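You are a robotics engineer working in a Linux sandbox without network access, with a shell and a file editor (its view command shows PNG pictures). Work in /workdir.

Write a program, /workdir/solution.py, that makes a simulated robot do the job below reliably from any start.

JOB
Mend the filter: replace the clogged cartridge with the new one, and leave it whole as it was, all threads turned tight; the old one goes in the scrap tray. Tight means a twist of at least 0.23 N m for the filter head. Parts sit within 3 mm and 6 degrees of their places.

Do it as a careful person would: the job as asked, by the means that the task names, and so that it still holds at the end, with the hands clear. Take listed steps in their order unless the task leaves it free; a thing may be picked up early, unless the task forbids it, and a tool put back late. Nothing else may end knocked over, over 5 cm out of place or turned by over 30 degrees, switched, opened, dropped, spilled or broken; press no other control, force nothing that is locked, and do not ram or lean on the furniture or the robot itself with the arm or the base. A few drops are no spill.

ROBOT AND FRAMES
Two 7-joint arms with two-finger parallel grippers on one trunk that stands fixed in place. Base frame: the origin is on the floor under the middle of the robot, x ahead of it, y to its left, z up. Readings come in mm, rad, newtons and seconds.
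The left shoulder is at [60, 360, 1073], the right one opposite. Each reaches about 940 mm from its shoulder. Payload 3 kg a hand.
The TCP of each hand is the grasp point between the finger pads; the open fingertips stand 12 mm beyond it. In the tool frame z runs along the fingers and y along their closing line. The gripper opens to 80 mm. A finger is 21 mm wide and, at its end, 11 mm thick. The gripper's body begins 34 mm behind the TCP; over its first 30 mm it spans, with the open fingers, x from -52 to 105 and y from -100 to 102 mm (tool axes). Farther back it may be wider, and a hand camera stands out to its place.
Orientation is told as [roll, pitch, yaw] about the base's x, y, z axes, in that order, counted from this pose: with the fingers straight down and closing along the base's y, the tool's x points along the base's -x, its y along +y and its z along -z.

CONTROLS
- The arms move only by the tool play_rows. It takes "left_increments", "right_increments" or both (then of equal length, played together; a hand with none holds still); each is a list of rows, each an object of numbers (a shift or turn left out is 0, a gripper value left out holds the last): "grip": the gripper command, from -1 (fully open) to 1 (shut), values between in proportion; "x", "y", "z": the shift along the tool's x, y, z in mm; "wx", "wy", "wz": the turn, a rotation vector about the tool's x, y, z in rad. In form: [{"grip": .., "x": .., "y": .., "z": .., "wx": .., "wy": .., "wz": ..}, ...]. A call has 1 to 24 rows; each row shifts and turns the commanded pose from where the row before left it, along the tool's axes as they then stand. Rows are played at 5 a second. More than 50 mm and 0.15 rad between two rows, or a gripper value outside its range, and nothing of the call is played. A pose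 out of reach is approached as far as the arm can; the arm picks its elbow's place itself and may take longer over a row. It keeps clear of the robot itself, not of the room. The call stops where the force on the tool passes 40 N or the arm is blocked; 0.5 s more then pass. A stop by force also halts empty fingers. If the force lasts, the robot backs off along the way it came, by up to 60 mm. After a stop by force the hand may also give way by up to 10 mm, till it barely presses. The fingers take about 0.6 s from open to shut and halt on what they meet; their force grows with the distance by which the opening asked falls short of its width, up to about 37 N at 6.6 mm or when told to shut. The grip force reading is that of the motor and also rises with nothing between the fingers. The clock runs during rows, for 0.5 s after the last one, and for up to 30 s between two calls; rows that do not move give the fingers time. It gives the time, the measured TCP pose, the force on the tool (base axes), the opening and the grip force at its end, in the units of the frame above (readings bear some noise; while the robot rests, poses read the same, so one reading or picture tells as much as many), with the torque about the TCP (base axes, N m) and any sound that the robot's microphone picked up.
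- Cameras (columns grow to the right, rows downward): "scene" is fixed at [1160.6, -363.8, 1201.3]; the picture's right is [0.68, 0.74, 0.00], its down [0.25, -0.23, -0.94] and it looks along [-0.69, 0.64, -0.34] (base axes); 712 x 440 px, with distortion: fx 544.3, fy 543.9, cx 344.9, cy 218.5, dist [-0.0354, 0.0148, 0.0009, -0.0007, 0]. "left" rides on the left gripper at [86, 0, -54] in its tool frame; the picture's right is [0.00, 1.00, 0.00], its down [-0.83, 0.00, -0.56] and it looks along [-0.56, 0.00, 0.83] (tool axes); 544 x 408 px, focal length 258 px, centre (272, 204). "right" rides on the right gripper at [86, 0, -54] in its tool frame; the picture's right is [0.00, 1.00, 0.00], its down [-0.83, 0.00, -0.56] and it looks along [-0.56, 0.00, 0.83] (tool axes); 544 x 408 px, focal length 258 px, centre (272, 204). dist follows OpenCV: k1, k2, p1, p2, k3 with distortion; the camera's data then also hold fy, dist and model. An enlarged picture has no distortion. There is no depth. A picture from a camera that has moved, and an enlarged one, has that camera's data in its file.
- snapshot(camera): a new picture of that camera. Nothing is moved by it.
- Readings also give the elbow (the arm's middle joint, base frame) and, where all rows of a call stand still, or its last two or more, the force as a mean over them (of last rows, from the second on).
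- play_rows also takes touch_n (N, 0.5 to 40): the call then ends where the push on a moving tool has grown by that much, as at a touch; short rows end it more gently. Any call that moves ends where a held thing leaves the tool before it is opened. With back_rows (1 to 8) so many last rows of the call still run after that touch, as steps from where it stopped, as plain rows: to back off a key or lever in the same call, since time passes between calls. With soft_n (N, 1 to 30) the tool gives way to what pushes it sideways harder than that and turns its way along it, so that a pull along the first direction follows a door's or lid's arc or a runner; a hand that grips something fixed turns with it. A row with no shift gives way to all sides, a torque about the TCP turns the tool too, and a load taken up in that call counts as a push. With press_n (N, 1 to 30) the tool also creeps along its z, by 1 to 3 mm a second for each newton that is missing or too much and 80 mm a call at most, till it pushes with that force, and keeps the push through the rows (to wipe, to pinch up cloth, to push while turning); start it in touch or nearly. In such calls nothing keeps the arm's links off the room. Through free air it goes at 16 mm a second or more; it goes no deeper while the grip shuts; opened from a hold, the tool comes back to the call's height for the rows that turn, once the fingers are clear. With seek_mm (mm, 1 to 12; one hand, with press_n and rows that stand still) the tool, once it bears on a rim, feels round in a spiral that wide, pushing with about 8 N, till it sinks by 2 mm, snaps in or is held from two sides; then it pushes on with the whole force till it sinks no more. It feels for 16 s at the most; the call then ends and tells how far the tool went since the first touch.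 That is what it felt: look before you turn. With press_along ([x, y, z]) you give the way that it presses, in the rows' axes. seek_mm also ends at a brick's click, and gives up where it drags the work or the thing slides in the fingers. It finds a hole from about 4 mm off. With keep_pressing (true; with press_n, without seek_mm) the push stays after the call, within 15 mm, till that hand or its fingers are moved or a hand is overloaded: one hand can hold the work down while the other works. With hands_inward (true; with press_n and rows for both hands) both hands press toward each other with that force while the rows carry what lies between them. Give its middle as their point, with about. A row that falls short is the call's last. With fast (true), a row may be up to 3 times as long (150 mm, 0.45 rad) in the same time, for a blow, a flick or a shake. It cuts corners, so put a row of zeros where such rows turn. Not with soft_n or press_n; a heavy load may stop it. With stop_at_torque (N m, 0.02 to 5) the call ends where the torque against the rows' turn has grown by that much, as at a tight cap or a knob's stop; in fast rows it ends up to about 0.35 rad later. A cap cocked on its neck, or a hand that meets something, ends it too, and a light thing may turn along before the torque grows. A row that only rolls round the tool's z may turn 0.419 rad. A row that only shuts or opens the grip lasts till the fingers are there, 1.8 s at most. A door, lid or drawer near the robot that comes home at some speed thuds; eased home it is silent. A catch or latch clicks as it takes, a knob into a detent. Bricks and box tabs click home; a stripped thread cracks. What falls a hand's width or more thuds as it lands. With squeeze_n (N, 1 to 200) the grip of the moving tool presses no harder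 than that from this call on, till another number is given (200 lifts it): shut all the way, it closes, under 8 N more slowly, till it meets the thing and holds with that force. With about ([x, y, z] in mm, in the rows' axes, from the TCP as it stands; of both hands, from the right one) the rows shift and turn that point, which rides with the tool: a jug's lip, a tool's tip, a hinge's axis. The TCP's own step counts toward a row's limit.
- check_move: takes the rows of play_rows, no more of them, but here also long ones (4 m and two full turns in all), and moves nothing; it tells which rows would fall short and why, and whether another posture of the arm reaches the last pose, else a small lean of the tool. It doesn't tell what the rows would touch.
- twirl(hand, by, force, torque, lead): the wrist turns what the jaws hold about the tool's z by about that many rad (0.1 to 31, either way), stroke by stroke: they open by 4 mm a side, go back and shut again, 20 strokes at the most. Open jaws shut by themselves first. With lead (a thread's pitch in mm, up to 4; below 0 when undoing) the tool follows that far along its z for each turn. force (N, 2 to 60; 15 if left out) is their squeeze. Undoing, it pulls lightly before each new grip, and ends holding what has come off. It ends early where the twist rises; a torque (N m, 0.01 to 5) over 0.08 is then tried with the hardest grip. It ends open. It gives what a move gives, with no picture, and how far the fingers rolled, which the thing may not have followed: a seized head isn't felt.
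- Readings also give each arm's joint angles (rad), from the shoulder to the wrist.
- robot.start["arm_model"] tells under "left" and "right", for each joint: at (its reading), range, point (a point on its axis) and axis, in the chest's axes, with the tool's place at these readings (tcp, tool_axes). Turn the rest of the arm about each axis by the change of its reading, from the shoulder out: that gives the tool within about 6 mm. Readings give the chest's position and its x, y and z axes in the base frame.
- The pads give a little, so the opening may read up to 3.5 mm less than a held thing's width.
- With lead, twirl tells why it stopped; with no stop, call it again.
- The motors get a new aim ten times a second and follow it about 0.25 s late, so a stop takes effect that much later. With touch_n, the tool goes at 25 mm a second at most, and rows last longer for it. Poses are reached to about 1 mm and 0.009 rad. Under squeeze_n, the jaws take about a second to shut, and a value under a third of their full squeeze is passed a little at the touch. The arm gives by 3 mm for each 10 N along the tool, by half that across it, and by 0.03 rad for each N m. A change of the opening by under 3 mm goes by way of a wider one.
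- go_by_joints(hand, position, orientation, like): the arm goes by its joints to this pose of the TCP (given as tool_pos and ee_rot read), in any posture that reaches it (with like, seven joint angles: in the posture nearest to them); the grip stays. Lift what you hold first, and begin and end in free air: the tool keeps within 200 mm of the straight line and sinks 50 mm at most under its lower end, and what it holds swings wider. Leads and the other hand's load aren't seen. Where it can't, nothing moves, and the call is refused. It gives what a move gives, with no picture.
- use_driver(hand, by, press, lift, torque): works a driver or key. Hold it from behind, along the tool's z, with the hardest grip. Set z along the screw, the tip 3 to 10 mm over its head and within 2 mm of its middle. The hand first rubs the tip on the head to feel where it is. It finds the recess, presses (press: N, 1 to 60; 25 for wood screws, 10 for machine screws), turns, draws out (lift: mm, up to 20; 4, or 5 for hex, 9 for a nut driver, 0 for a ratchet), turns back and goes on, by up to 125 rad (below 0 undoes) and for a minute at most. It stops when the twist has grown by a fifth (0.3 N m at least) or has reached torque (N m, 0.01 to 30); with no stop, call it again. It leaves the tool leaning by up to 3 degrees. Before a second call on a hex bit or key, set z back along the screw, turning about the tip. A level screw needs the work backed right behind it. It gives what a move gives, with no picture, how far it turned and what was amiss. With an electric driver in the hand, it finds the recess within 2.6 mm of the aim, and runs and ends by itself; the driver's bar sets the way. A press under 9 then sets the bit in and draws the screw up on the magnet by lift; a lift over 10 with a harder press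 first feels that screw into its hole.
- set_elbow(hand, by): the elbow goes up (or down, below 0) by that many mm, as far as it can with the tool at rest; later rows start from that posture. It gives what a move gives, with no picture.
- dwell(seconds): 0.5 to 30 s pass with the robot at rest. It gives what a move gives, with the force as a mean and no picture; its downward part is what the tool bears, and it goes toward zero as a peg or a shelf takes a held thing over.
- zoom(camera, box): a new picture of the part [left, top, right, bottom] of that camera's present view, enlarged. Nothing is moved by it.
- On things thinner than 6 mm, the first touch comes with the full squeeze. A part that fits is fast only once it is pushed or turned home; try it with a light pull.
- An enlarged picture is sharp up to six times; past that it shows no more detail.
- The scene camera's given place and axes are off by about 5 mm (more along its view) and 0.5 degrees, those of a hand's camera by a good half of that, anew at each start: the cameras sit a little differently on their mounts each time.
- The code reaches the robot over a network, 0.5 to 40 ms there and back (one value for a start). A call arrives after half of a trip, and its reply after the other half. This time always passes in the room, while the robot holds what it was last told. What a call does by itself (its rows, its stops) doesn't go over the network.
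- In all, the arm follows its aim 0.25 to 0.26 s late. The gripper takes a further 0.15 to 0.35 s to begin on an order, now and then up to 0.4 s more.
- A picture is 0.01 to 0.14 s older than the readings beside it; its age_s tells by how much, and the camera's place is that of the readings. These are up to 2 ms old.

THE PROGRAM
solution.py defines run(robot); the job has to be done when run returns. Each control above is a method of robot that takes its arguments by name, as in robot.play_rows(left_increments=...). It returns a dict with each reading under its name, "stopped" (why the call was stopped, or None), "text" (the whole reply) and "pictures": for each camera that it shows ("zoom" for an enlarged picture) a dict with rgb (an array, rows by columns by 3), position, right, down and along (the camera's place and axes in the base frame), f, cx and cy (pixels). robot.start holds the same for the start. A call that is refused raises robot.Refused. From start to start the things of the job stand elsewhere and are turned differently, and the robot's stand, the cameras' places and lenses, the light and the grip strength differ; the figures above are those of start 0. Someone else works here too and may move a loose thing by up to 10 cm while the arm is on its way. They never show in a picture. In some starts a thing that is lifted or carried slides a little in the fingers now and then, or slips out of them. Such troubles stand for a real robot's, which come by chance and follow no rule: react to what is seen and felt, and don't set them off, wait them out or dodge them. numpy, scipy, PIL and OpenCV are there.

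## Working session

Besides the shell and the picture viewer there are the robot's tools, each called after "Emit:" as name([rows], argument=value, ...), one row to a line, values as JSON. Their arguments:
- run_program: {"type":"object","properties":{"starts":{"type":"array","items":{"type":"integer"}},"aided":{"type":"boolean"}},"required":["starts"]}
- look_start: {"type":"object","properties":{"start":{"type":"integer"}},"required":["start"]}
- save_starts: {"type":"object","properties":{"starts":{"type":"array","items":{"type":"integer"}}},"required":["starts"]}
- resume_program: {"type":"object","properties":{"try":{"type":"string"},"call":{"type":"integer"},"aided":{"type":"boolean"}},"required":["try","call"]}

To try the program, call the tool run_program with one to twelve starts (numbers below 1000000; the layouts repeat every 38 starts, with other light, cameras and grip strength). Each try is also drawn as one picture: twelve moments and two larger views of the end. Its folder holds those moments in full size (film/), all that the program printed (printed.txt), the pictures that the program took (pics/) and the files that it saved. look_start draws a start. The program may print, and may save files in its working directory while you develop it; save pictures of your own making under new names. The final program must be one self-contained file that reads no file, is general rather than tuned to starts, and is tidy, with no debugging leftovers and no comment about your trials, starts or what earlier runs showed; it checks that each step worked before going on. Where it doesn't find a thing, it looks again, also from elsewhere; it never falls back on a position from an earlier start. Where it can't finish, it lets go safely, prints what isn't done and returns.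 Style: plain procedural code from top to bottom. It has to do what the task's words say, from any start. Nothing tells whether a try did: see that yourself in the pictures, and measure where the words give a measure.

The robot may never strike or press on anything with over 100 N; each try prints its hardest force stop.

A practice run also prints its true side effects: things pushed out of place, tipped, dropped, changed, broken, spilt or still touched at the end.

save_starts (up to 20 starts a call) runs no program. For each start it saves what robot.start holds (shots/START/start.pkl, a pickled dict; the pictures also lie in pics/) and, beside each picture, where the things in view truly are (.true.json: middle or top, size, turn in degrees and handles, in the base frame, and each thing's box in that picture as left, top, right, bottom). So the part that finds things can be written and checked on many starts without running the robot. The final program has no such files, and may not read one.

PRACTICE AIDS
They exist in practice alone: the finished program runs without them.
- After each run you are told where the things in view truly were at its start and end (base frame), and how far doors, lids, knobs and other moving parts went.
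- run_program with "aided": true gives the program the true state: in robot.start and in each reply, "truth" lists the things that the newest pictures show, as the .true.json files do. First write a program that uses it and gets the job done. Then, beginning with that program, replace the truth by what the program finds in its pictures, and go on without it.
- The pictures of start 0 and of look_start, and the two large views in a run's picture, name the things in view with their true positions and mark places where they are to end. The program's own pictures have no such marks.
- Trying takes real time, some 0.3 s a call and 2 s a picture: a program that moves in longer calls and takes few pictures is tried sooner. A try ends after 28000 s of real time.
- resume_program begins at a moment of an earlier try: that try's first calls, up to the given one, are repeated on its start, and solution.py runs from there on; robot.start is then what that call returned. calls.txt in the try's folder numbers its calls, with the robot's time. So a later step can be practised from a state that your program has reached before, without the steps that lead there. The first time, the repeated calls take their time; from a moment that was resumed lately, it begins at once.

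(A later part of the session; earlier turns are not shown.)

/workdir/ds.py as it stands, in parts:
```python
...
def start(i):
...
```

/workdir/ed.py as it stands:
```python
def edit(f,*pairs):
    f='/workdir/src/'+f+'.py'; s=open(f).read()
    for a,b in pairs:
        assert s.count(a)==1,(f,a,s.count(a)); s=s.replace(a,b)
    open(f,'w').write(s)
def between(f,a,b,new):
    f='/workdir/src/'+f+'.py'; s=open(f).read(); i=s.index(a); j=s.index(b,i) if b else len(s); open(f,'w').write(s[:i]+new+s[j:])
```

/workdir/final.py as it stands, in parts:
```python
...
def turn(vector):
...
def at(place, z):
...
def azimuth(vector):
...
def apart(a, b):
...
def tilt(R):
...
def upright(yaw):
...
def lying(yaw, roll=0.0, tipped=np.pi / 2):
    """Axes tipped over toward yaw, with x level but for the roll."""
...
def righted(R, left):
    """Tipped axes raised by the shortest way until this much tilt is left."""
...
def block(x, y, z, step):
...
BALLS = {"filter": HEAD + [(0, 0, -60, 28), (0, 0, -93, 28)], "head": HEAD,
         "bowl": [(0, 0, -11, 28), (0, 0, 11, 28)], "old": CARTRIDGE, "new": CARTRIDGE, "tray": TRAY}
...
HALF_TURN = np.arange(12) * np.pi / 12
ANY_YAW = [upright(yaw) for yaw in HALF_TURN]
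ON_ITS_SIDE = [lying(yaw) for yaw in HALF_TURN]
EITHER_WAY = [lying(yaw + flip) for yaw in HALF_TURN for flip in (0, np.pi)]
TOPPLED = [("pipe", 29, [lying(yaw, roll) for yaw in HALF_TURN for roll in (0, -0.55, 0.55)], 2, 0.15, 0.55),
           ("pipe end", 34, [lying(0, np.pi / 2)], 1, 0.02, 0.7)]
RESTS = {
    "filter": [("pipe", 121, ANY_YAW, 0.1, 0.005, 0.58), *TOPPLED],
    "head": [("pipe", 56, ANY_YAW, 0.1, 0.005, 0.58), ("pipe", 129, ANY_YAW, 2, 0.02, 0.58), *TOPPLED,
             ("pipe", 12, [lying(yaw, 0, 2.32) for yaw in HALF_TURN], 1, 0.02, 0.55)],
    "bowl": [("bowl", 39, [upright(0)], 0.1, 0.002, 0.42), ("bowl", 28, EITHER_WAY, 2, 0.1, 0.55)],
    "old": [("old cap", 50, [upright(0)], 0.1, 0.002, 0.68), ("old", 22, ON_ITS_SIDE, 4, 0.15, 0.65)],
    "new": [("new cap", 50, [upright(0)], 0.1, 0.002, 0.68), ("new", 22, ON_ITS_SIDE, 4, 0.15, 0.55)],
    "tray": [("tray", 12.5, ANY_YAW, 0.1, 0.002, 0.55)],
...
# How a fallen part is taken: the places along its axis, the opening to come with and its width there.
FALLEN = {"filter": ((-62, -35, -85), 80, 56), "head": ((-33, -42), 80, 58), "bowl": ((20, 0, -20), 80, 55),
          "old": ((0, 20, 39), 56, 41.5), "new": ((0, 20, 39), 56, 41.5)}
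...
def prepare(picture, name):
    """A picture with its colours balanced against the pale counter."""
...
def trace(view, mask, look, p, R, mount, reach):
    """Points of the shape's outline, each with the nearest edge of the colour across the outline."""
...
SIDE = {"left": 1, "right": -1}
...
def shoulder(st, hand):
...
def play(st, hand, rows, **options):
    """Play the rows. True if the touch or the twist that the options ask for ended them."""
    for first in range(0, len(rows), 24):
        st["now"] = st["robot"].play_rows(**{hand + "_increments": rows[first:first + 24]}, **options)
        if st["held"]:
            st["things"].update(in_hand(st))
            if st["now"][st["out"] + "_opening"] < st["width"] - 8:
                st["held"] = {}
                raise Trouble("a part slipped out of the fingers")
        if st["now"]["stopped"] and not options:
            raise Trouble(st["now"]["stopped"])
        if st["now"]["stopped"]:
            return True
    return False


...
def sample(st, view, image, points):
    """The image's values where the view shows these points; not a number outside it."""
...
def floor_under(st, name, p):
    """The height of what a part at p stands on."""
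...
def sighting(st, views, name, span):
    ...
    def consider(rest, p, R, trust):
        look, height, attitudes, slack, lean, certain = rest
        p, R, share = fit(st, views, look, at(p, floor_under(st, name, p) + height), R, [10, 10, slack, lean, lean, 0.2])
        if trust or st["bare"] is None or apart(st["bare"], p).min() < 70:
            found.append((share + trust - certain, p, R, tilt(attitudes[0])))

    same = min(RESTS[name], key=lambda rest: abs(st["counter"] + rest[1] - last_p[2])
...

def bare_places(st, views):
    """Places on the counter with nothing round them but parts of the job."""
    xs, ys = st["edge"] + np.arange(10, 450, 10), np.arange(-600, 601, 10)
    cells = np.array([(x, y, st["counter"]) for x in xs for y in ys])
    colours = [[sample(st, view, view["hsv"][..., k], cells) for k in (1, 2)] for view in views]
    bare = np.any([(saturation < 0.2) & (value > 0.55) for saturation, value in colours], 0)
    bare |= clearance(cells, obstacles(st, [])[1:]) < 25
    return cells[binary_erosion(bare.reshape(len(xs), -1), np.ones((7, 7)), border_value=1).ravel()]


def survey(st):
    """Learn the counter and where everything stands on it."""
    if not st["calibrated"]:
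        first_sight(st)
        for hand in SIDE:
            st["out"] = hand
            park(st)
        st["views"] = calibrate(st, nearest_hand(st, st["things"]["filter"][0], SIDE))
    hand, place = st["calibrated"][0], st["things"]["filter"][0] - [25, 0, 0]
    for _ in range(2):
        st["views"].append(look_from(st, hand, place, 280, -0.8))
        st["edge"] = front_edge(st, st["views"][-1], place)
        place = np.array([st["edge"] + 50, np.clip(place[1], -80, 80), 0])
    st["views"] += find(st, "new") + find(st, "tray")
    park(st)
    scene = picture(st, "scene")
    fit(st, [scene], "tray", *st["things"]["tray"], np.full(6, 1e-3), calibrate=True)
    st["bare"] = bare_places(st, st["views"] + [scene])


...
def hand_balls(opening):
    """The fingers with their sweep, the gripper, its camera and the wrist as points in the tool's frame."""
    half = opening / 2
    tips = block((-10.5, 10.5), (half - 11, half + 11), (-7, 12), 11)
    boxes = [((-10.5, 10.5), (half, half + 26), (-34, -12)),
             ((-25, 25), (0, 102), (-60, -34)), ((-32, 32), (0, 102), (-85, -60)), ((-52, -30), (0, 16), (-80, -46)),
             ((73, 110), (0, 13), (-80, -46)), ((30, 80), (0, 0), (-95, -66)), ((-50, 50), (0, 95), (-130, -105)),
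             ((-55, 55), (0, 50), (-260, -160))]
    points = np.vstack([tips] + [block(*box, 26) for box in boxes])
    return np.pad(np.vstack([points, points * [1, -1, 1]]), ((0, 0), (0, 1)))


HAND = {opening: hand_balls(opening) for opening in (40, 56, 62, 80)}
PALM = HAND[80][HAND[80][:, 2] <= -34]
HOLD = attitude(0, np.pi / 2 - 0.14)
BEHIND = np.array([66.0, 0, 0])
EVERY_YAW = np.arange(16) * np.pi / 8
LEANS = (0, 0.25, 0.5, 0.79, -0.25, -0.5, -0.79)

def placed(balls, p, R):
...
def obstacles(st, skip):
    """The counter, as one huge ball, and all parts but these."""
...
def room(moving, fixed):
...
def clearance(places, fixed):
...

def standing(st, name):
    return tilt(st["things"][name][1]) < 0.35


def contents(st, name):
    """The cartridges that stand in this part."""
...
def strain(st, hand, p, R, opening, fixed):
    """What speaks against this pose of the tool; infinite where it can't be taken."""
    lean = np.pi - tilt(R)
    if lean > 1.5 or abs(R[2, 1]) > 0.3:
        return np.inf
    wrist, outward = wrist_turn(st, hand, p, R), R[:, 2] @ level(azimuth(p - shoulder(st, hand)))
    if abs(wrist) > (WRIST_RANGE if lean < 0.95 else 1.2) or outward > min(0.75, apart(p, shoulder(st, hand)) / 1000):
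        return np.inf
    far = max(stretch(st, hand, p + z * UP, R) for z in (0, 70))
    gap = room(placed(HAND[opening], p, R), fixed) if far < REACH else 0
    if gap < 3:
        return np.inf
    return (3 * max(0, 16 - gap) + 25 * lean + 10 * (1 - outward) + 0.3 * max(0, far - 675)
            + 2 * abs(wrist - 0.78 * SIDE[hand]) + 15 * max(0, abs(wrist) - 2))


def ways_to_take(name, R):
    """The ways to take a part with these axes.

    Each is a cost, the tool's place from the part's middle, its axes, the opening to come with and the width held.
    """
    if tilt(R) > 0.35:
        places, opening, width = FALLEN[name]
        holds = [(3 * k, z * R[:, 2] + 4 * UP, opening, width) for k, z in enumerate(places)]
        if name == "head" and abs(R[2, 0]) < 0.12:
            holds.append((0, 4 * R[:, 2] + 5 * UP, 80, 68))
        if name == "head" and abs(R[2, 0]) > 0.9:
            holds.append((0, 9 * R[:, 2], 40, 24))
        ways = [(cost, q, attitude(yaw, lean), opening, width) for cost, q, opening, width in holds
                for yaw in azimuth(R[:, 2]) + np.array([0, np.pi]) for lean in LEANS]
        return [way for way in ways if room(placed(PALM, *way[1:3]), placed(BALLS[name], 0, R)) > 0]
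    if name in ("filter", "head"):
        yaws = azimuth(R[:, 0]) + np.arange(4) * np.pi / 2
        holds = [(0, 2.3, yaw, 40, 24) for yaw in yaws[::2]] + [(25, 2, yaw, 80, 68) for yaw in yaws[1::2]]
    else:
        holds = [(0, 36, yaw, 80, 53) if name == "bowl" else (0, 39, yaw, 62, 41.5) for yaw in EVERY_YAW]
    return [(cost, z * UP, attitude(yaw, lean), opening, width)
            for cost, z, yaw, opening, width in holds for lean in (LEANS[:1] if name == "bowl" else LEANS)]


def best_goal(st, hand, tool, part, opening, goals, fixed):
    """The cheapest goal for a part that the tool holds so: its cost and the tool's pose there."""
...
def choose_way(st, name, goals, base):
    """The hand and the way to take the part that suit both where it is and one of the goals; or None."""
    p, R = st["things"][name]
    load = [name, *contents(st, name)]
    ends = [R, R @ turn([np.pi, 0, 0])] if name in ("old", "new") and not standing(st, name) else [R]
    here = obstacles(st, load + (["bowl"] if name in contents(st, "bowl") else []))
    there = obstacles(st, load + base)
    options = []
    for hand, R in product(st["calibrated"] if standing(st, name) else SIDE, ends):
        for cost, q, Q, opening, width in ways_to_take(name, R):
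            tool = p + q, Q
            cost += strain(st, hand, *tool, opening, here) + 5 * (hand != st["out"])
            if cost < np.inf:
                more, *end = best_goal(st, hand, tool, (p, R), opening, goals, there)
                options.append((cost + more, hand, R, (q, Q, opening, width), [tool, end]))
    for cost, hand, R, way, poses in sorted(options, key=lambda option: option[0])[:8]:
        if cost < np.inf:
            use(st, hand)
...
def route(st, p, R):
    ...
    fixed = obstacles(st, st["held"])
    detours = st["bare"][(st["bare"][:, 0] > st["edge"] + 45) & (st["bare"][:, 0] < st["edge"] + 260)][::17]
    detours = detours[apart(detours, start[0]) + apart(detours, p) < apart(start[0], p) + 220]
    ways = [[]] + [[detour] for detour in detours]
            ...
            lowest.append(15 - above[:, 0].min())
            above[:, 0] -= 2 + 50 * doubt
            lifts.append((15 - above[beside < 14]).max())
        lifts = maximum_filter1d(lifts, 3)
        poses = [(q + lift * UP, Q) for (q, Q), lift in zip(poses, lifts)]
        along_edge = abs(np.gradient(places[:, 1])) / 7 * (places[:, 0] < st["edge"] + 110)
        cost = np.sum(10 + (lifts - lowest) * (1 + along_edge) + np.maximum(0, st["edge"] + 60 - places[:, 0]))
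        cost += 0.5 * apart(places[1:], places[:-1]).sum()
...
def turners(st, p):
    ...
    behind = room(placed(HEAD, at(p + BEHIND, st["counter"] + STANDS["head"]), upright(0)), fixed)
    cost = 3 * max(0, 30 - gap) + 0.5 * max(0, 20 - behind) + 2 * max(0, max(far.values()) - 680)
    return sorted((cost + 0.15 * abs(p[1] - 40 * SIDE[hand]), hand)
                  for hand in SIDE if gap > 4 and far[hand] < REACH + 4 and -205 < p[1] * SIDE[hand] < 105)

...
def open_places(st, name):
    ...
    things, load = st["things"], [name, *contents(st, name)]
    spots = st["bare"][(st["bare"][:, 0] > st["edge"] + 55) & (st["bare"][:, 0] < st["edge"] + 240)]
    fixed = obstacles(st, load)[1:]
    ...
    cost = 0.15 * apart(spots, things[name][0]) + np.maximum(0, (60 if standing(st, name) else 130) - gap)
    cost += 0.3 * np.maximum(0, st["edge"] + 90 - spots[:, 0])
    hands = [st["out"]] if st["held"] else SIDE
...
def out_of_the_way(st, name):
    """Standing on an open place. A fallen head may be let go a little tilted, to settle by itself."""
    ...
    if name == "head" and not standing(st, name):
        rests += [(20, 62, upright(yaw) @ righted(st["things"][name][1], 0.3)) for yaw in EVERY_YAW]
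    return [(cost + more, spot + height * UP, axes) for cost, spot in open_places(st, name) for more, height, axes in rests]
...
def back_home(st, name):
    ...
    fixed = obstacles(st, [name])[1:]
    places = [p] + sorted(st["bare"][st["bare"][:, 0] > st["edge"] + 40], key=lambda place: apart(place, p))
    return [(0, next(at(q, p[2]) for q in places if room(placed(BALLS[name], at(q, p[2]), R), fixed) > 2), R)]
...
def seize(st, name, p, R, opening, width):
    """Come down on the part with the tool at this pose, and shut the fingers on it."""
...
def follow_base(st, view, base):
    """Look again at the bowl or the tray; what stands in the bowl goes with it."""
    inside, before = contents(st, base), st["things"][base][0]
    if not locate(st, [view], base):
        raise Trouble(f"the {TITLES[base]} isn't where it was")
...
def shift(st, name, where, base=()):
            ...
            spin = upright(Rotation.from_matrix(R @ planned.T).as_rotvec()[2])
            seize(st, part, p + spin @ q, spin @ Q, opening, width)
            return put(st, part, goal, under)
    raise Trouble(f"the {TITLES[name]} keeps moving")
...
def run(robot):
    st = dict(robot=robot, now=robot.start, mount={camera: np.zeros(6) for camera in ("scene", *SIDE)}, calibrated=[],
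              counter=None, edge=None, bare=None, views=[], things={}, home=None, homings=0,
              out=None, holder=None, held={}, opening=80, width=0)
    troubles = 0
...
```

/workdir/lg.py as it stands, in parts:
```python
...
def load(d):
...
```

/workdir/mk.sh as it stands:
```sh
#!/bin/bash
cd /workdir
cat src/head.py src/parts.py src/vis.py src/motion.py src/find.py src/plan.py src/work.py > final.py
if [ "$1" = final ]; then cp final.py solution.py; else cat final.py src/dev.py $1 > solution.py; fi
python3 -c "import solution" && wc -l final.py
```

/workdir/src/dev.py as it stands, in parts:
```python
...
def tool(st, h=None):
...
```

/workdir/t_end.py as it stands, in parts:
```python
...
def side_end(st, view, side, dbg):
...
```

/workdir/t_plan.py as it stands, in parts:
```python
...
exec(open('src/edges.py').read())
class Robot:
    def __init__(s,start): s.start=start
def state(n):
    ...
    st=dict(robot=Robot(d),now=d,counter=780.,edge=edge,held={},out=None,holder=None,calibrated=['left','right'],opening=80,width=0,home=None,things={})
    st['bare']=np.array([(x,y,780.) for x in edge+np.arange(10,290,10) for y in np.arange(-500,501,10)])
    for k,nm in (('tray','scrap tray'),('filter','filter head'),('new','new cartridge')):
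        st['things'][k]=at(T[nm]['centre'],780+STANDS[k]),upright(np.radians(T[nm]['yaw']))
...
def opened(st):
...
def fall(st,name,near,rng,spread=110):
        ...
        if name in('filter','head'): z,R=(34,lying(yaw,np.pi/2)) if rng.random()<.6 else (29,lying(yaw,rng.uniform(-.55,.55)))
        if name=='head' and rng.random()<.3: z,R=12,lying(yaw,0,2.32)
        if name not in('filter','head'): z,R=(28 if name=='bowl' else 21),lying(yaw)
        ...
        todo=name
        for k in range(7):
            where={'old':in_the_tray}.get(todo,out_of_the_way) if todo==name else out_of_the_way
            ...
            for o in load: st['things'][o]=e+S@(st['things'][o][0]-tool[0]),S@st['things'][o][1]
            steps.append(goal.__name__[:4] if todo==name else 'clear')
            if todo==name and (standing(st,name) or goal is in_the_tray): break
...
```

```bash
cd /workdir; rm -rf src_bak2; cp -r src src_bak2; python3 - <<'E'
from ed import *
edit('parts',
('''TOPPLED = [("pipe", 29, [lying(yaw, roll) for yaw in HALF_TURN for roll in (0, -0.55, 0.55)], 2, 0.15, 0.55),
           ("pipe end", 34, [lying(0, np.pi / 2)], 1, 0.02, 0.7)]
''','''ROLLED = [lying(yaw, roll) for yaw in HALF_TURN for roll in (0, -0.55, 0.55)]
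ON_A_PIPE_END = ("pipe end", 34, [lying(0, np.pi / 2)], 1, 0.02, 0.7)
'''),
('''0.58), *TOPPLED],
    "head": [("pipe", 56, ANY_YAW, 0.1, 0.005, 0.58), ("pipe", 129, ANY_YAW, 2, 0.02, 0.58), *TOPPLED,
             ("pipe", 12, [lying(yaw, 0, 2.32) for yaw in HALF_TURN], 1, 0.02, 0.55)],
''','''0.58), ("pipe", 29, ROLLED, 2, 0.15, 0.55), ON_A_PIPE_END],
    "head": [("pipe", 56, ANY_YAW, 0.1, 0.005, 0.58), ("pipe", 129, ANY_YAW, 2, 0.02, 0.58),
             ("pipe", 12, [lying(yaw, 0, 2.29) for yaw in HALF_TURN], 1, 0.02, 0.55), ON_A_PIPE_END],
'''),
('''("old", 22, ON_ITS_SIDE, 4, 0.15, 0.65)],''','''("old", 21, ON_ITS_SIDE, 0.2, 0.01, 0.65),
            ("old", 29, ON_ITS_SIDE, 4, 0.15, 0.73)],'''),
('''("new", 22, ON_ITS_SIDE, 4, 0.15, 0.55)],''','''("new", 21, ON_ITS_SIDE, 0.2, 0.01, 0.55),
            ("new", 29, ON_ITS_SIDE, 4, 0.15, 0.63)],'''),
)
edit('motion',
('''            if st["now"][st["out"] + "_opening"] < st["width"] - 8:''',
 '''            if st["now"][st["out"] + "_opening"] < st["width"] - 8 or "left the tool" in (st["now"]["stopped"] or ""):'''))
edit('find',
('''        if trust or st["bare"] is None or apart(st["bare"], p).min() < 70:
            found.append((share + trust - certain, p, R, tilt(attitudes[0])))
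''','''        among_clutter = not trust and st["bare"] is not None and apart(st["bare"], p).min() > 45
        found.append((share + trust - certain - 0.17 * among_clutter, p, R, tilt(attitudes[0])))
'''),
('''def bare_places(st, views):''','''def side_end(st, hand):
    """Where the counter ends on this hand's side, if that is within reach."""
    view, side = prepare(st["robot"].start["pictures"][hand], hand), SIDE[hand]
    ys = side * np.arange(max(side * p[1] for p, _ in st["things"].values()), 640, 2)
    points = np.array([(st["edge"] + x, y, st["counter"]) for x in range(15, 250, 10) for y in ys])
    value = sample(st, view, view["hsv"][..., 2], points).reshape(-1, len(ys))
    low, middle = np.percentile(np.nan_to_num(value[:, :-6] - value[:, 6:]), [30, 50], axis=0)
    return next(iter(ys[6:][(low > 0.08) & (middle > 0.15)]), ys[-1])


def bare_places(st, views):'''),
('''    bare |= clearance(cells, obstacles(st, [])[1:]) < 25
''','''    bare = (bare | (clearance(cells, obstacles(st, [])[1:]) < 25)) & (inland(st, cells) > 0)
'''),
('''    st["bare"] = bare_places(''','''    st["ends"] = side_end(st, "right"), side_end(st, "left")
    st["bare"] = bare_places('''),
)
edit('plan',
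('''             ((-25, 25), (0, 102), (-60, -34)), ((-32, 32), (0, 102), (-85, -60)), ((-52, -30), (0, 16), (-80, -46)),
             ((73, 110), (0, 13), (-80, -46)), ((30, 80), (0, 0), (-95, -66)), ((-50, 50), (0, 95), (-130, -105)),
             ((-55, 55), (0, 50), (-260, -160))]
    points = np.vstack([tips] + [block(*box, 26) for box in boxes])
''','''             ((-30, 30), (0, 104), (-36, -36)), ((-33, 33), (0, 104), (-85, -50)), ((-52, -30), (0, 16), (-80, -46)),
             ((30, 80), (0, 0), (-95, -66)), ((-52, 52), (0, 95), (-130, -102)), ((-55, 55), (0, 50), (-260, -160))]
    camera = [93, 0, -64] + block((-13, 13), (0, 14), (-13, 13), 14) @ turn([0, 0.6, 0])
    points = np.vstack([tips, camera] + [block(*box, 26) for box in boxes])
'''),
('''PALM = HAND[80][HAND[80][:, 2] <= -34]''','''PALM = HAND[80][HAND[80][:, 2] < -34]'''),
('''LEANS = (0, 0.25, 0.5, 0.79, -0.25, -0.5, -0.79)''','''LEANS = (0, 0.25, 0.5, 0.65, 0.79, 0.94, -0.25, -0.5, -0.79, -0.94)'''),
('''def standing(st, name):''','''def inland(st, places):
    """How far these places are from where the counter ends, in front or at a side."""
    return np.min([places[..., 0] - st["edge"], places[..., 1] - st["ends"][0], st["ends"][1] - places[..., 1]], 0)


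def standing(st, name):'''),
('''outward > min(0.75, apart(p, shoulder(st, hand)) / 1000):''','''outward > apart(p, shoulder(st, hand)) / 1000:'''),
('''            cost += strain(st, hand, *tool, opening, here) + 5 * (hand != st["out"])
''','''            cost += strain(st, hand, *tool, opening, here) + 5 * (hand != st["out"])
            cost += 80 * sum(apart(place, tool[0]) < 25 and np.trace(axes.T @ Q) > 2.96 for place, axes in st["balked"])
'''),
('''    detours = st["bare"][(st["bare"][:, 0] > st["edge"] + 45) & (st["bare"][:, 0] < st["edge"] + 260)][::17]
''','''    margin = 25 if set(st["held"]) <= {"old", "new"} else 15
    detours = st["bare"][(inland(st, st["bare"]) > 45) & (st["bare"][:, 0] < st["edge"] + 260)][::17]
'''),
('''            above[:, 0] -= 2 + 50 * doubt
            lifts.append((15 - above[beside < 14]).max())
''','''            above[:, 0] += margin - 17 - 50 * doubt
            lifts.append((margin - above[beside < 14]).max())
'''),
('''np.maximum(0, st["edge"] + 60 - places[:, 0]))''','''np.maximum(0, 60 - inland(st, places)))'''),
('''    cost = 3 * max(0, 30 - gap) + 0.5 * max(0, 20 - behind) + 2 * max(0, max(far.values()) - 680)
''','''    cost = 3 * max(0, 30 - gap) + 0.5 * max(0, 20 - behind) + 2 * max(0, max(far.values()) - 680)
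    cost += 0.4 * max(0, 150 - inland(st, p + 2 * BEHIND))
'''),
('''    spots = st["bare"][(st["bare"][:, 0] > st["edge"] + 55) & (st["bare"][:, 0] < st["edge"] + 240)]''',
 '''    spots = st["bare"][(inland(st, st["bare"]) > 55) & (st["bare"][:, 0] < st["edge"] + 240)]'''),
('''    cost += 0.3 * np.maximum(0, st["edge"] + 90 - spots[:, 0])''','''    cost += 0.3 * np.maximum(0, 90 - inland(st, spots))'''),
('''        rests += [(20, 62, upright(yaw) @ righted(st["things"][name][1], 0.3)) for yaw in EVERY_YAW]''',
 '''        rests += [(80 * left, 62, upright(yaw) @ righted(st["things"][name][1], left))
                  for left in (0.3, 0.45) for yaw in EVERY_YAW]'''),
('''    p, R = st["things"][name]
    height = 29 if tilt(R) > 2 else p[2] - floor_under(st, name, p)
    axes = upright(-azimuth(-R[:, 2])) @ righted(R, np.pi / 2)
''','''    R = st["things"][name][1]
    axes = upright(-azimuth(-R[:, 2])) @ (R if name == "head" else righted(R, np.pi / 2))
    height = max(radius - z for *_, z, radius in placed(BALLS[name], 0, axes))
'''),
('''sorted(st["bare"][st["bare"][:, 0] > st["edge"] + 40], key''','''sorted(st["bare"][inland(st, st["bare"]) > 40], key'''),
)
edit('work',
('''    inside, before = contents(st, base), st["things"][base][0]
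''','''    inside, before = set(contents(st, base)) - set(st["held"]), st["things"][base][0]
'''),
('''            seize(st, part, p + spin @ q, spin @ Q, opening, width)
''','''            st["balked"].append((p + spin @ q, spin @ Q))
            seize(st, part, *st["balked"][-1], opening, width)
            st["balked"] = []
'''),
('''counter=None, edge=None, bare=None, views=[], things={}, home=None, homings=0,
              out=None, holder=None, held={}, opening=80, width=0)''','''counter=None, edge=None, ends=None, bare=None, views=[], things={}, home=None, homings=0,
              out=None, holder=None, held={}, opening=80, width=0, balked=[])'''),
)
s=open('t_plan.py').read()
s=s.replace("    st['bare']=np.array([(x,y,780.) for x in edge+np.arange(10,290,10) for y in np.arange(-500,501,10)])\n","    st['balked']=[]; st['ends']=(ENDS[n%38],640)\n    st['bare']=np.array([(x,y,780.) for x in edge+np.arange(10,290,10) for y in np.arange(ENDS[n%38]+40,501,10)])\n")
s=s.replace("class Robot:","ENDS=[-200,-400,-400,-350,-250,-250,-200,-250,-250,-300,-400,-300,-200,-400,-250,-350,-200,-250,-350,-200,-250,-350,-350,-250,-350,-300,-400,-200,-250,-400,-250,-300,-300,-200,-400,-350,-300,-250]\nclass Robot:")
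s=s.replace("        if name=='head' and rng.random()<.3: z,R=12,lying(yaw,0,2.32)","        if name=='head': z,R=(12,lying(yaw,0,2.29)) if rng.random()<.8 else (34,lying(yaw,np.pi/2))")
open('t_plan.py','w').write(s)
E
./mk.sh; python3 -c "
from final import *
np.set_printoptions(precision=0,suppress=True); H=HAND[80]; print(len(H)); print(H[(H[:,0]>73)&(H[:,1]==0)][:9])"
(time python3 t_plan.py head 2) 2>&1 | tail -5 & (python3 t_route.py 0 38 | cut -c1-220); wait
```

```text
< truncated: earlier output is in /tmp/bash_jobs.1000/40ce6b9b3155/stdout >
he_:l0.5:19:2.4s head:on_the_:l0.0:14:1.2s
10 filter:at_the_:r0.0:6:0.3s [633 y40 l park [753. 120.] c38] old:in_the_:r0.0:25:3.0s new:in_the_:r0.6:15:2.0s head:on_the_:l0.0:13:1.2s
11 filter:at_the_:l0.2:28:1.6s [683 y-100 r park [ 773. -200.] c38] old:in_the_:r0.2:20:1.4s new:in_the_:l0.9:20:2.5s head:on_the_:r0.0:16:0.8s
12 filter:at_the_:l0.0:19:0.9s [533 y40 l park [653. -40.] c35] old:in_the_:l0.0:16:2.0s new:in_the_:l0.0:29:3.8s head:on_the_:l0.0:13:1.2s
13 filter:at_the_:r0.0:5:0.2s [633 y-30 r park [ 693. -140.] c52] old:in_the_:r0.2:15:2.1s new:in_the_:l0.0:18:1.1s head:on_the_:r0.0:16:0.8s
14 filter:at_the_:l0.0:8:0.4s [583 y70 l park [703. 150.] c36] old:in_the_:l0.0:16:1.7s new:in_the_:l0.2:14:1.8s head:on_the_:l0.0:13:1.1s
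15 filter:at_the_:l0.0:4:0.3s [583 y40 l park [703. 120.] c32] old:in_the_:r0.0:21:2.2s new:in_the_:r0.0:15:1.9s head:on_the_:l0.0:13:1.1s
16 filter:at_the_:l0.0:22:1.4s [533 y-40 r park [ 663. -110.] c39] old:in_the_:l0.0:18:2.0s new:in_the_:l0.0:37:4.8s head:on_the_:l0.0:14:0.9s
17 filter:at_the_:r0.0:8:0.4s [533 y70 l park [623. 170.] c37] old:in_the_:l0.0:16:1.6s new:in_the_:l0.0:18:2.2s head:on_the_:l0.0:15:1.1s
18 filter:at_the_:l0.0:9:0.5s [583 y120 r park [763. -50.] c70] old:in_the_:r0.0:27:3.4s new:in_the_:r0.0:17:1.1s head:on_the_:r0.0:20:2.3s
19 filter:at_the_:l0.0:15:0.7s [583 y120 r park [ 723. -130.] c140] old:in_the_:r0.0:16:1.7s new:in_the_:l0.0:20:1.8s head:on_the_:r0.0:27:2.4s
20 filter:at_the_:l0.3:19:0.9s [533 y130 r park [683. 110.] c84] old:in_the_:r0.0:15:1.5s new:in_the_:l0.0:15:1.9s head:on_the_:l0.0:9:1.1s
21 filter:at_the_:l0.0:14:0.7s [483 y-30 r park [693.  20.] c47] old:in_the_:r0.0:16:1.7s new:in_the_:r0.0:14:1.2s head:on_the_:r0.0:14:1.6s
22 filter:at_the_:l0.0:7:0.3s [633 y60 l park [723. 160.] c36] old:in_the_:r0.2:16:1.8s new:in_the_:l0.5:18:2.2s head:on_the_:l0.0:16:1.1s
23 filter:at_the_:l0.0:32:1.8s [583 y-100 r park [ 723. -160.] c42] old:in_the_:r0.0:20:1.6s new:in_the_:l0.2:25:2.8s head:on_the_:r0.0:13:1.0s
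24 filter:at_the_:l0.0:23:1.4s [483 y-100 r park [ 603. -180.] c40] old:in_the_:r0.0:15:1.7s new:in_the_:r0.0:18:1.2s head:on_the_:r0.0:13:1.2s
25 filter:at_the_:l0.2:31:2.0s [633 y-120 l park [803. 230.] c126] old:in_the_:l0.2:15:1.6s new:in_the_:l0.2:25:2.9s head:on_the_:l0.3:32:4.7s
26 filter:at_the_:l0.0:16:0.9s [583 y-40 r park [ 643. -150.] c82] old:in_the_:r0.0:11:1.4s new:in_the_:r0.0:18:1.2s head:on_the_:r0.0:17:0.9s
27 filter:at_the_:l0.0:11:0.7s [583 y120 r park [ 723. -130.] c142] old:in_the_:r0.0:16:1.8s new:in_the_:l0.0:13:1.6s head:on_the_:r0.0:27:2.5s
28 filter:at_the_:l0.0:13:0.7s [583 y60 l park [783. 130.] c48] old:in_the_:r0.0:15:1.7s new:in_the_:l0.0:12:0.9s head:on_the_:l0.0:15:1.9s
29 filter:at_the_:l0.0:10:0.7s [483 y-40 r park [653.   0.] c46] old:in_the_:r0.0:15:1.9s new:in_the_:r0.0:19:1.1s head:on_the_:l0.0:20:1.3s
30 filter:at_the_:l0.0:9:0.5s [633 y70 l park [793. 150.] c49] old:in_the_:r0.0:16:1.6s new:in_the_:l0.0:26:1.6s head:on_the_:l0.0:14:1.4s
31 filter:at_the_:l0.0:10:0.5s [533 y100 l park [653. 180.] c38] old:in_the_:l0.0:25:2.5s new:in_the_:l0.0:12:1.2s head:on_the_:l0.0:13:1.1s
32 filter:at_the_:l0.0:6:0.3s [583 y170 r park [793. -70.] c104] old:in_the_:l0.0:20:1.8s new:in_the_:l0.2:17:2.2s head:on_the_:r0.0:23:3.4s
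33 filter:at_the_:l0.0:30:1.8s [583 y-130 l park [703. -50.] c68] old:in_the_:l0.0:23:1.6s new:in_the_:l0.0:23:2.2s head:on_the_:l0.0:18:1.0s
34 filter:at_the_:r0.0:4:0.2s [683 y-60 r park [ 813. -330.] c131] old:in_the_:r0.0:18:1.5s new:in_the_:r0.3:13:1.0s head:on_the_:r0.0:26:2.1s
35 filter:at_the_:l0.2:12:0.7s [583 y-30 r park [673.  70.] c39] old:in_the_:r0.0:16:1.7s new:in_the_:l0.2:23:2.8s head:on_the_:l0.0:15:1.0s
36 filter:at_the_:l0.0:24:1.1s [533 y-130 l park [743.   0.] c59] old:in_the_:l0.0:20:1.9s new:in_the_:l0.0:36:4.4s head:on_the_:r0.0:19:2.2s
37 filter:at_the_:l0.2:14:0.9s [583 y70 l park [673. 170.] c33] old:in_the_:r0.0:16:1.6s new:in_the_:l0.2:20:2.4s head:on_the_:l0.0:15:1.1s
Still running in the background as job /tmp/bash_jobs.1000/40ce6b9b3155 (pid 1972).
```

```bash
sleep 200; head -20 /tmp/bash_jobs.1000/40ce6b9b3155/stdout | cut -c1-250; tail -6 /tmp/bash_jobs.1000/40ce6b9b3155/stdout | cut -c1-600
```

```text
1396 final.py
638
[[ 90.   0. -82.   0.]
 [ 82.   0. -71.   0.]
 [ 75.   0. -61.   0.]
 [100.   0. -75.   0.]
 [ 93.   0. -64.   0.]
 [ 86.   0. -53.   0.]
 [111.   0. -67.   0.]
 [104.   0. -57.   0.]
 [ 96.   0. -46.   0.]]
0 filter:at_the_:l0.0:13:0.7s [583 y120 r park [ 723. -130.] c140] old:in_the_:r0.0:16:1.6s new:in_the_:l0.0:23:2.8s head:on_the_:r0.0:27:1.9s
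1 filter:at_the_:l0.0:12:0.5s [583 y40 l park [703. 120.] c36] old:in_the_:r0.0:19:1.7s new:in_the_:l0.5:18:2.2s head:on_the_:l0.0:17:1.2s
2 filter:at_the_:l0.0:7:0.4s [483 y-40 r park [603.  40.] c38] old:in_the_:r0.0:19:2.0s new:in_the_:r0.0:17:1.8s head:on_the_:r0.0:12:0.8s
3 filter:at_the_:l0.0:10:0.6s [533 y100 l park [653. 180.] c36] old:in_the_:l0.0:21:1.6s new:in_the_:l0.0:12:1.1s head:on_the_:l0.0:12:1.2s
4 filter:at_the_:l0.0:22:1.3s [483 y-90 r park [ 613. -160.] c38] old:in_the_:r0.0:22:1.7s new:in_the_:l0.0:37:4.8s head:on_the_:l0.0:15:0.8s
5 filter:at_the_:l0.0:7:0.4s [633 y70 l park [723. 170.] c38] old:in_the_:r0.0:16:1.7s new:in_the_:l0.2:19:2.2s head:on_the_:l0.0:18:1.1s
6 filter:at_the_:l0.0:34:1.9s [533 y-90 r park [713. -90.] c39] old:in_the_:r0.0:17:1.6s new:in_the_:l0.0:36:4.0s head:on_the_:r0.0:11:1.0s
7 filter:at_the_:l0.0:22:0.9s [633 y30 l park [793. 170.] c50] old:in_the_:r0.0:13:1.4s new:in_the_:l0.0:15:0.9s head:on_the_:l0.0:17:1.8s
8 filter:at_the_:l0.0:7:0.3s [533 y150 r park [713.  50.] c58] old:in_the_:r0.0:22:2.4s new:in_the_:r0.0:15:1.1s head:on_the_:r0.0:16:1.6s
32 filter:at_the_:l0.0:6:0.3s [583 y170 r park [793. -70.] c104] old:in_the_:l0.0:20:1.8s new:in_the_:l0.2:17:2.2s head:on_the_:r0.0:23:3.4s
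33 filter:at_the_:l0.0:30:1.8s [583 y-130 l park [703. -50.] c68] old:in_the_:l0.0:23:1.6s new:in_the_:l0.0:23:2.2s head:on_the_:l0.0:18:1.0s
34 filter:at_the_:r0.0:4:0.2s [683 y-60 r park [ 813. -330.] c131] old:in_the_:r0.0:18:1.5s new:in_the_:r0.3:13:1.0s head:on_the_:r0.0:26:2.1s
35 filter:at_the_:l0.2:12:0.7s [583 y-30 r park [673.  70.] c39] old:in_the_:r0.0:16:1.7s new:in_the_:l0.2:23:2.8s head:on_the_:l0.0:15:1.0s
36 filter:at_the_:l0.0:24:1.1s [533 y-130 l park [743.   0.] c59] old:in_the_:l0.0:20:1.9s new:in_the_:l0.0:36:4.4s head:on_the_:r0.0:19:2.2s
37 filter:at_the_:l0.2:14:0.9s [583 y70 l park [673. 170.] c33] old:in_the_:r0.0:16:1.6s new:in_the_:l0.2:20:2.4s head:on_the_:l0.0:15:1.1s
```

```bash
tail -5 /tmp/bash_jobs.1000/40ce6b9b3155/stdout | cut -c1-900
```

```text
head [('laid out_ out_', 18), ('laid laid laid laid laid laid laid LOOP', 10), ('out_', 7), ('clear laid out_ out_', 6), ('clear out_ out_', 5), ('out_ out_', 5), ('clear laid laid laid laid laid laid LOOP', 4), ('clear out_', 3), ('laid out_', 3), ('clear clear NONE', 2), ('clear clear clear NONE', 2), ('out_ NONE', 2), ('clear clear out_ out_', 2), ('clear clear laid laid laid laid laid LOOP', 2), ('clear out_ clear clear NONE', 1), ('out_ clear NONE', 1), ('clear out_ clear NONE', 1), ('clear clear laid out_ out_', 1), ('out_ clear clear NONE', 1)]

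real	14m37.470s
user	14m22.786s
sys	0m0.447s
```

```bash
cd /workdir; cat > t_h2.py <<'E'
from t_plan import *
# which poses of the fallen head can be stood up directly, on an empty counter
st=state(1); opened(st)
for k in ('tray','new','old'): st['things'][k]=(st['things'][k][0]+[0,2000,0],st['things'][k][1])
st['things']['bowl']=(st['things']['bowl'][0]+[0,-300,0],st['things']['bowl'][1])
for kind,z,mk in (('pipe',12,lambda y:lying(y,0,2.29)),('end',34,lambda y:lying(y,np.pi/2))):
  for place in ((660,100),(760,100),(760,250)):
    out=[]
    for yaw in np.pi+np.array([-1.6,-0.8,-0.4,0,0.8]):
        st['things']['head']=at(place,780+z),mk(yaw); t=time.time()
        goals=[g for g in out_of_the_way(st,'head')]; goals=goals[:48*6]
        w=F.choose_way(st,'head',goals,[])
        if w:
            p,R=st['things']['head']; c,e,E=best_goal(st,st['out'],(p+w[0],w[1]),(p,R),w[2],goals,obstacles(st,['head']))
            out.append(f"{st['out'][0]}{np.pi-tilt(w[1]):.2f}>{np.pi-tilt(E):.2f} c{c:.0f}")
        else: out.append('-')
    print(kind,place,out,f'{time.time()-t:.1f}',flush=True)
E
python3 t_h2.py
```

```text
pipe (660, 100) ['-', 'r0.94>0.90 c81', 'r0.94>0.90 c81', 'r0.94>0.90 c82', 'l0.94>0.90 c83'] 1.1
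pipe (760, 100) ['-', '-', 'r0.94>0.90 c94', 'r0.94>0.90 c94', 'l0.94>0.90 c96'] 0.8
pipe (760, 250) ['-', '-', '-', '-', '-'] 0.6
end (660, 100) ['l0.50>1.07 c57', 'l0.50>1.07 c57', 'l0.65>0.92 c54', 'l0.65>0.92 c54', 'l0.79>0.78 c47'] 1.3
end (760, 100) ['l0.50>1.07 c57', 'l0.50>1.07 c58', 'l0.50>1.07 c58', 'l0.79>0.78 c43', 'l0.79>0.78 c43'] 1.0
end (760, 250) ['l0.25>1.32 c57', 'l0.50>1.07 c51', 'l0.50>1.07 c52', 'l0.50>1.07 c52', 'l0.79>0.78 c42'] 0.9
```

```bash
cd /workdir; python3 - <<'E'
from ed import *
edit('plan',
('''if room(placed(PALM, *way[1:3]), placed(BALLS[name], 0, R)) > 0]''','''if room(placed(PALM, R.T @ way[1], R.T @ way[2]), np.array(BALLS[name])) > 2]'''),
('''    return np.pad(np.vstack([points, points * [1, -1, 1]]), ((0, 0), (0, 1)))''','''    return np.pad(np.vstack([points, points[points[:, 1] > 0] * [1, -1, 1]]), ((0, 0), (0, 1)))'''))
E
./mk.sh; python3 t_h2.py; python3 - <<'E'
from final import *
for name,R in (('head',lying(np.pi,0,2.29)),('new',lying(np.pi)),('filter',lying(np.pi)),('bowl',lying(np.pi))):
    print(name,[(round(float(q@R[:,2])),round(float(np.arctan2(Q[0,2],-Q[2,2])),2),'c' if Q[2,0]<-.01 else 'b') for c,q,Q,o,w in ways_to_take(name,R) if abs(Q[0,2])>.55])
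E
```

```text
1396 final.py
pipe (660, 100) ['-', 'r0.94>0.90 c81', 'r0.94>0.90 c81', 'r0.94>0.90 c82', 'l0.94>0.90 c83'] 0.7
pipe (760, 100) ['-', '-', 'r0.94>0.90 c94', 'r0.94>0.90 c94', 'l0.94>0.90 c96'] 0.6
pipe (760, 250) ['-', '-', '-', '-', '-'] 0.5
end (660, 100) ['l0.50>1.07 c57', 'l0.50>1.07 c57', 'l0.65>0.92 c54', 'l0.65>0.92 c54', 'l0.79>0.78 c47'] 1.0
end (760, 100) ['l0.50>1.07 c57', 'l0.50>1.07 c58', 'l0.50>1.07 c58', 'l0.79>0.78 c43', 'l0.79>0.78 c43'] 0.9
end (760, 250) ['l0.25>1.32 c57', 'l0.50>1.07 c51', 'l0.50>1.07 c52', 'l0.50>1.07 c52', 'l0.79>0.78 c42'] 0.8
head [(-36, 0.79, 'b'), (-36, 0.94, 'b'), (-36, 0.65, 'c'), (-36, 0.79, 'c'), (-36, 0.94, 'c'), (-45, 0.79, 'b'), (-45, 0.94, 'b'), (-45, 0.65, 'c'), (-45, 0.79, 'c'), (-45, 0.94, 'c'), (1, 0.79, 'b'), (1, 0.94, 'b'), (1, 0.65, 'c'), (1, 0.79, 'c'), (1, 0.94, 'c')]
new [(20, 0.79, 'b'), (20, 0.94, 'b'), (20, 0.65, 'c'), (20, 0.79, 'c'), (20, 0.94, 'c'), (39, 0.79, 'b'), (39, 0.94, 'b'), (39, 0.65, 'c'), (39, 0.79, 'c'), (39, 0.94, 'c')]
filter []
bowl [(20, 0.79, 'b'), (20, 0.94, 'b'), (20, 0.65, 'c'), (20, 0.79, 'c'), (20, 0.94, 'c')]
```

```bash
cd /workdir; python3 - <<'E'
from ed import *
edit('parts',('"head": ((-33, -42), 80, 58)','"head": ((-38, -30), 80, 58)'))
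s=open('t_plan.py').read()
s=s.replace("            steps.append(goal.__name__[:4]","            if tilt(st['things'][todo][1])<.5: st['things'][todo]=st['things'][todo][0],upright(azimuth(st['things'][todo][1][:,0]))\n            steps.append(goal.__name__[:4]")
s=s.replace("for k in range(7):","for k in range(5):")
open('t_plan.py','w').write(s)
E
./mk.sh; (timeout 560 python3 t_plan.py head 1 > v/head.txt; ) & (timeout 280 python3 t_plan.py filter 1; timeout 280 python3 t_plan.py new 1); wait; cat v/head.txt
```

```text
1396 final.py
filter [('laid laid laid laid laid LOOP', 20), ('out_', 10), ('clear laid laid laid laid LOOP', 3), ('laid out_', 3), ('NONE', 1), ('clear NONE', 1)]
new [('out_', 16), ('clear out_', 13), ('laid out_', 5), ('clear laid out_', 1), ('clear clear clear clear clear LOOP', 1), ('clear clear clear NONE', 1), ('clear clear out_', 1)]
head [('out_', 14), ('clear out_', 12), ('clear clear NONE', 3), ('laid laid laid laid laid LOOP', 2), ('clear clear out_', 2), ('clear clear clear NONE', 1), ('clear clear clear clear clear LOOP', 1), ('laid out_', 1), ('clear laid out_', 1), ('clear clear laid out_', 1)]
```

```bash
cd /workdir; cat t_lean.py | head -40; python3 - <<'E'
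import pickle
d=pickle.load(open('shots/0/start.pkl','rb')); print(d['arm_model']['left']['range'])
E
grep -h "reachable NO" runs/02[01]*/out.txt | sed 's/np.float64//g; s/array//g' | cut -c1-170 | sort -k4 | awk 'NR%4==0' | head -30; grep -h "release" runs/02[01]*/out.txt | awk '{for(i=1;i<=NF;i++) if($i=="lean" && $(i+1)>0.9) print}' | cut -c1-150
```

```text
from kin import *
import final as F
d=pickle.load(open('shots/0/start.pkl','rb'))
np.set_printoptions(precision=2,suppress=True,linewidth=200)
M=d['arm_model']['right']; lo,hi=np.array(M['range']).T
class Rb: start=d
st=dict(robot=Rb)
sh=np.array([60,-360,1073.])
for lean,z in ((1.13,810),(1.37,845),(0.79,840),(-0.79,840)):
  print('lean',lean,' columns: heading - azimuth from -180 step 22.5; entries: margin q5/q6/q7 or ---; * = stretch<REACH')
  for x,y in ((560,-200),(560,0),(650,100),(700,-100),(800,-200),(800,0),(880,-100)):
    p=np.array([x,y,z],float); az=F.azimuth(p-sh); row=[]
    for k in range(-5,11):
        yaw=az+k*np.pi/8; R=F.attitude(yaw,lean)
        p0=np.array([550,-200,950.]); R0=F.attitude(F.easy_yaw(st,'right',p0))
        q=ik(M,p0,R0,[0.3,0.2,0,2.2,0,0.8,-0.8])
        for a,A in F.path(st,'right',(p0,R0),[p+[0,0,60],p],R,25,0.1)[1:]:
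            q2=ik(M,a,A,q,25,0.02)
            if q2 is None or abs(q2-q).max()>0.6: q=None; break
            q=q2
        row.append(('  --- ' if q is None else f"{np.minimum(q-lo,hi-q)[4:].min():4.1f}{'*' if 1 else ''} ").replace('*','' )+('*' if F.stretch(st,'right',p+[0,0,60],R)<F.REACH else ' '))
    print(f"{x} {y:5d} d{F.apart(p,sh):4.0f}",''.join(f"{r:>8}" for r in row))
print(' '*15+''.join(f"{k*22.5:8.0f}" for k in range(-5,11)))
[[-2.86234, 2.86234], [-1.72788, 1.72788], [-2.86234, 2.86234], [0.10472, 3.03687], [-2.86234, 2.86234], [-0.57596, 3.12414], [-3.64774, 2.07694]]
 536.2   reachable NO left [(([805. ,  32.5, 801.2]), (0.61), (0.25)), (([816.4, 366.2, 868.4]), (-1.9), (1.42))] 
 638.0   reachable NO left [(([820.3,  42.7, 804.2]), (0.6), (0.5)), (([796.3, 186.3, 849.7]), (-1.93), (1.11))] 
 567.7   release l [817.8 311.7 839.9] yaw -1.76 lean 1.06 w 40.7 ['new [818.7 316.4 839.3]']
```

```bash
cd /workdir; sed -i 's/for lean,z in ((1.13,810),(1.37,845),(0.79,840),(-0.79,840)):/for lean,z in ((1.3,870),(-1.3,870),(-1.1,850)):/; s/for x,y in ((560,-200),(560,0),(650,100),(700,-100),(800,-200),(800,0),(880,-100)):/for x,y in ((560,-200),(650,-100),(740,-200),(760,-50),(860,-150)):/' t_lean.py; time python3 t_lean.py
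```

```text
lean 1.3  columns: heading - azimuth from -180 step 22.5; entries: margin q5/q6/q7 or ---; * = stretch<REACH
560  -200 d 525    0.0 *   0.4 *   --- *   --- *   --- *   --- *   0.3 *   0.8 *   0.9 *   1.0 *   1.1 *   1.0 *   0.9 *   0.6 *   0.3 *   0.0 *
650  -100 d 645    0.0 *   0.2 *   0.6 *   0.0 *   --- *   --- *   0.4 *   0.9 *   1.1 *   1.3 *   1.3 *   ---     ---     ---     ---     ---  
740  -200 d 699    ---     0.3 *   0.5 *   0.0 *   --- *   --- *   0.4 *   1.0 *   1.2 *   1.4 *   ---     ---     ---     ---     ---     ---  
760   -50 d 766    ---     0.3     0.5 *   0.7 *   0.0 *   --- *   0.5 *   1.2 *   1.4 *   1.5     ---     ---     ---     ---     ---     ---  
860  -150 d 827    ---     ---     0.4 *   0.6 *   0.0 *   --- *   0.6 *   1.2 *   1.6 *   ---     ---     ---     ---     ---     ---     ---  
lean -1.3  columns: heading - azimuth from -180 step 22.5; entries: margin q5/q6/q7 or ---; * = stretch<REACH
560  -200 d 525    1.3 *   1.6 *   1.3 *   1.1 *   0.9 *   0.7 *   0.9 *   1.1 *   1.4 *   1.6 *   1.4 *   0.9 *   0.3 *   --- *   --- *   0.9 *
650  -100 d 645    1.4 *   1.4 *   --- *   ---     ---     ---     ---     ---     1.2 *   1.6 *   1.4 *   0.9 *   0.4 *   --- *   --- *   0.9 *
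740  -200 d 699    1.4 *   --- *   ---     ---     ---     ---     ---     ---     ---     1.6 *   1.5 *   1.0 *   0.4 *   --- *   --- *   1.0 *
760   -50 d 766    --- *   ---     ---     ---     ---     ---     ---     ---     ---     ---     1.6 *   1.1 *   0.5 *   --- *   --- *   1.1 *
860  -150 d 827    --- *   ---     ---     ---     ---     ---     ---     ---     ---     ---     --- *   1.3 *   0.7 *   --- *   0.0 *   --- *
lean -1.1  columns: heading - azimuth from -180 step 22.5; entries: margin q5/q6/q7 or ---; * = stretch<REACH
560  -200 d 525    1.4 *   1.6 *   1.5 *   1.3 *   1.1 *   1.1 *   1.2 *   1.4 *   1.6 *   1.8 *   1.4 *   0.9 *   0.3 *   --- *   0.0 *   0.9 *
650  -100 d 645    1.4 *   1.3 *   1.3 *   ---     ---     ---     ---     ---     1.4 *   1.8 *   1.5 *   1.0 *   0.4 *   --- *   0.0 *   1.0 *
740  -200 d 699    1.3 *   1.2 *   ---     ---     ---     ---     ---     ---     ---     1.8 *   1.6 *   1.2 *   0.5 *   --- *   0.0 *   1.1 *
760   -50 d 766    1.1 *   --- *   ---     ---     ---     ---     ---     ---     ---     --- *   1.6 *   1.2 *   0.6 *   0.0 *   0.0 *   1.2 *
860  -150 d 827    --- *   ---     ---     ---     ---     ---     ---     ---     ---     ---     1.6 *   1.2 *   0.7 *   0.0 *   0.0 *   --- *
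                   -112     -90     -68     -45     -22       0      22      45      68      90     112     135     158     180     202     225
real	0m23.443s
user	0m21.409s
sys	0m0.287s
```

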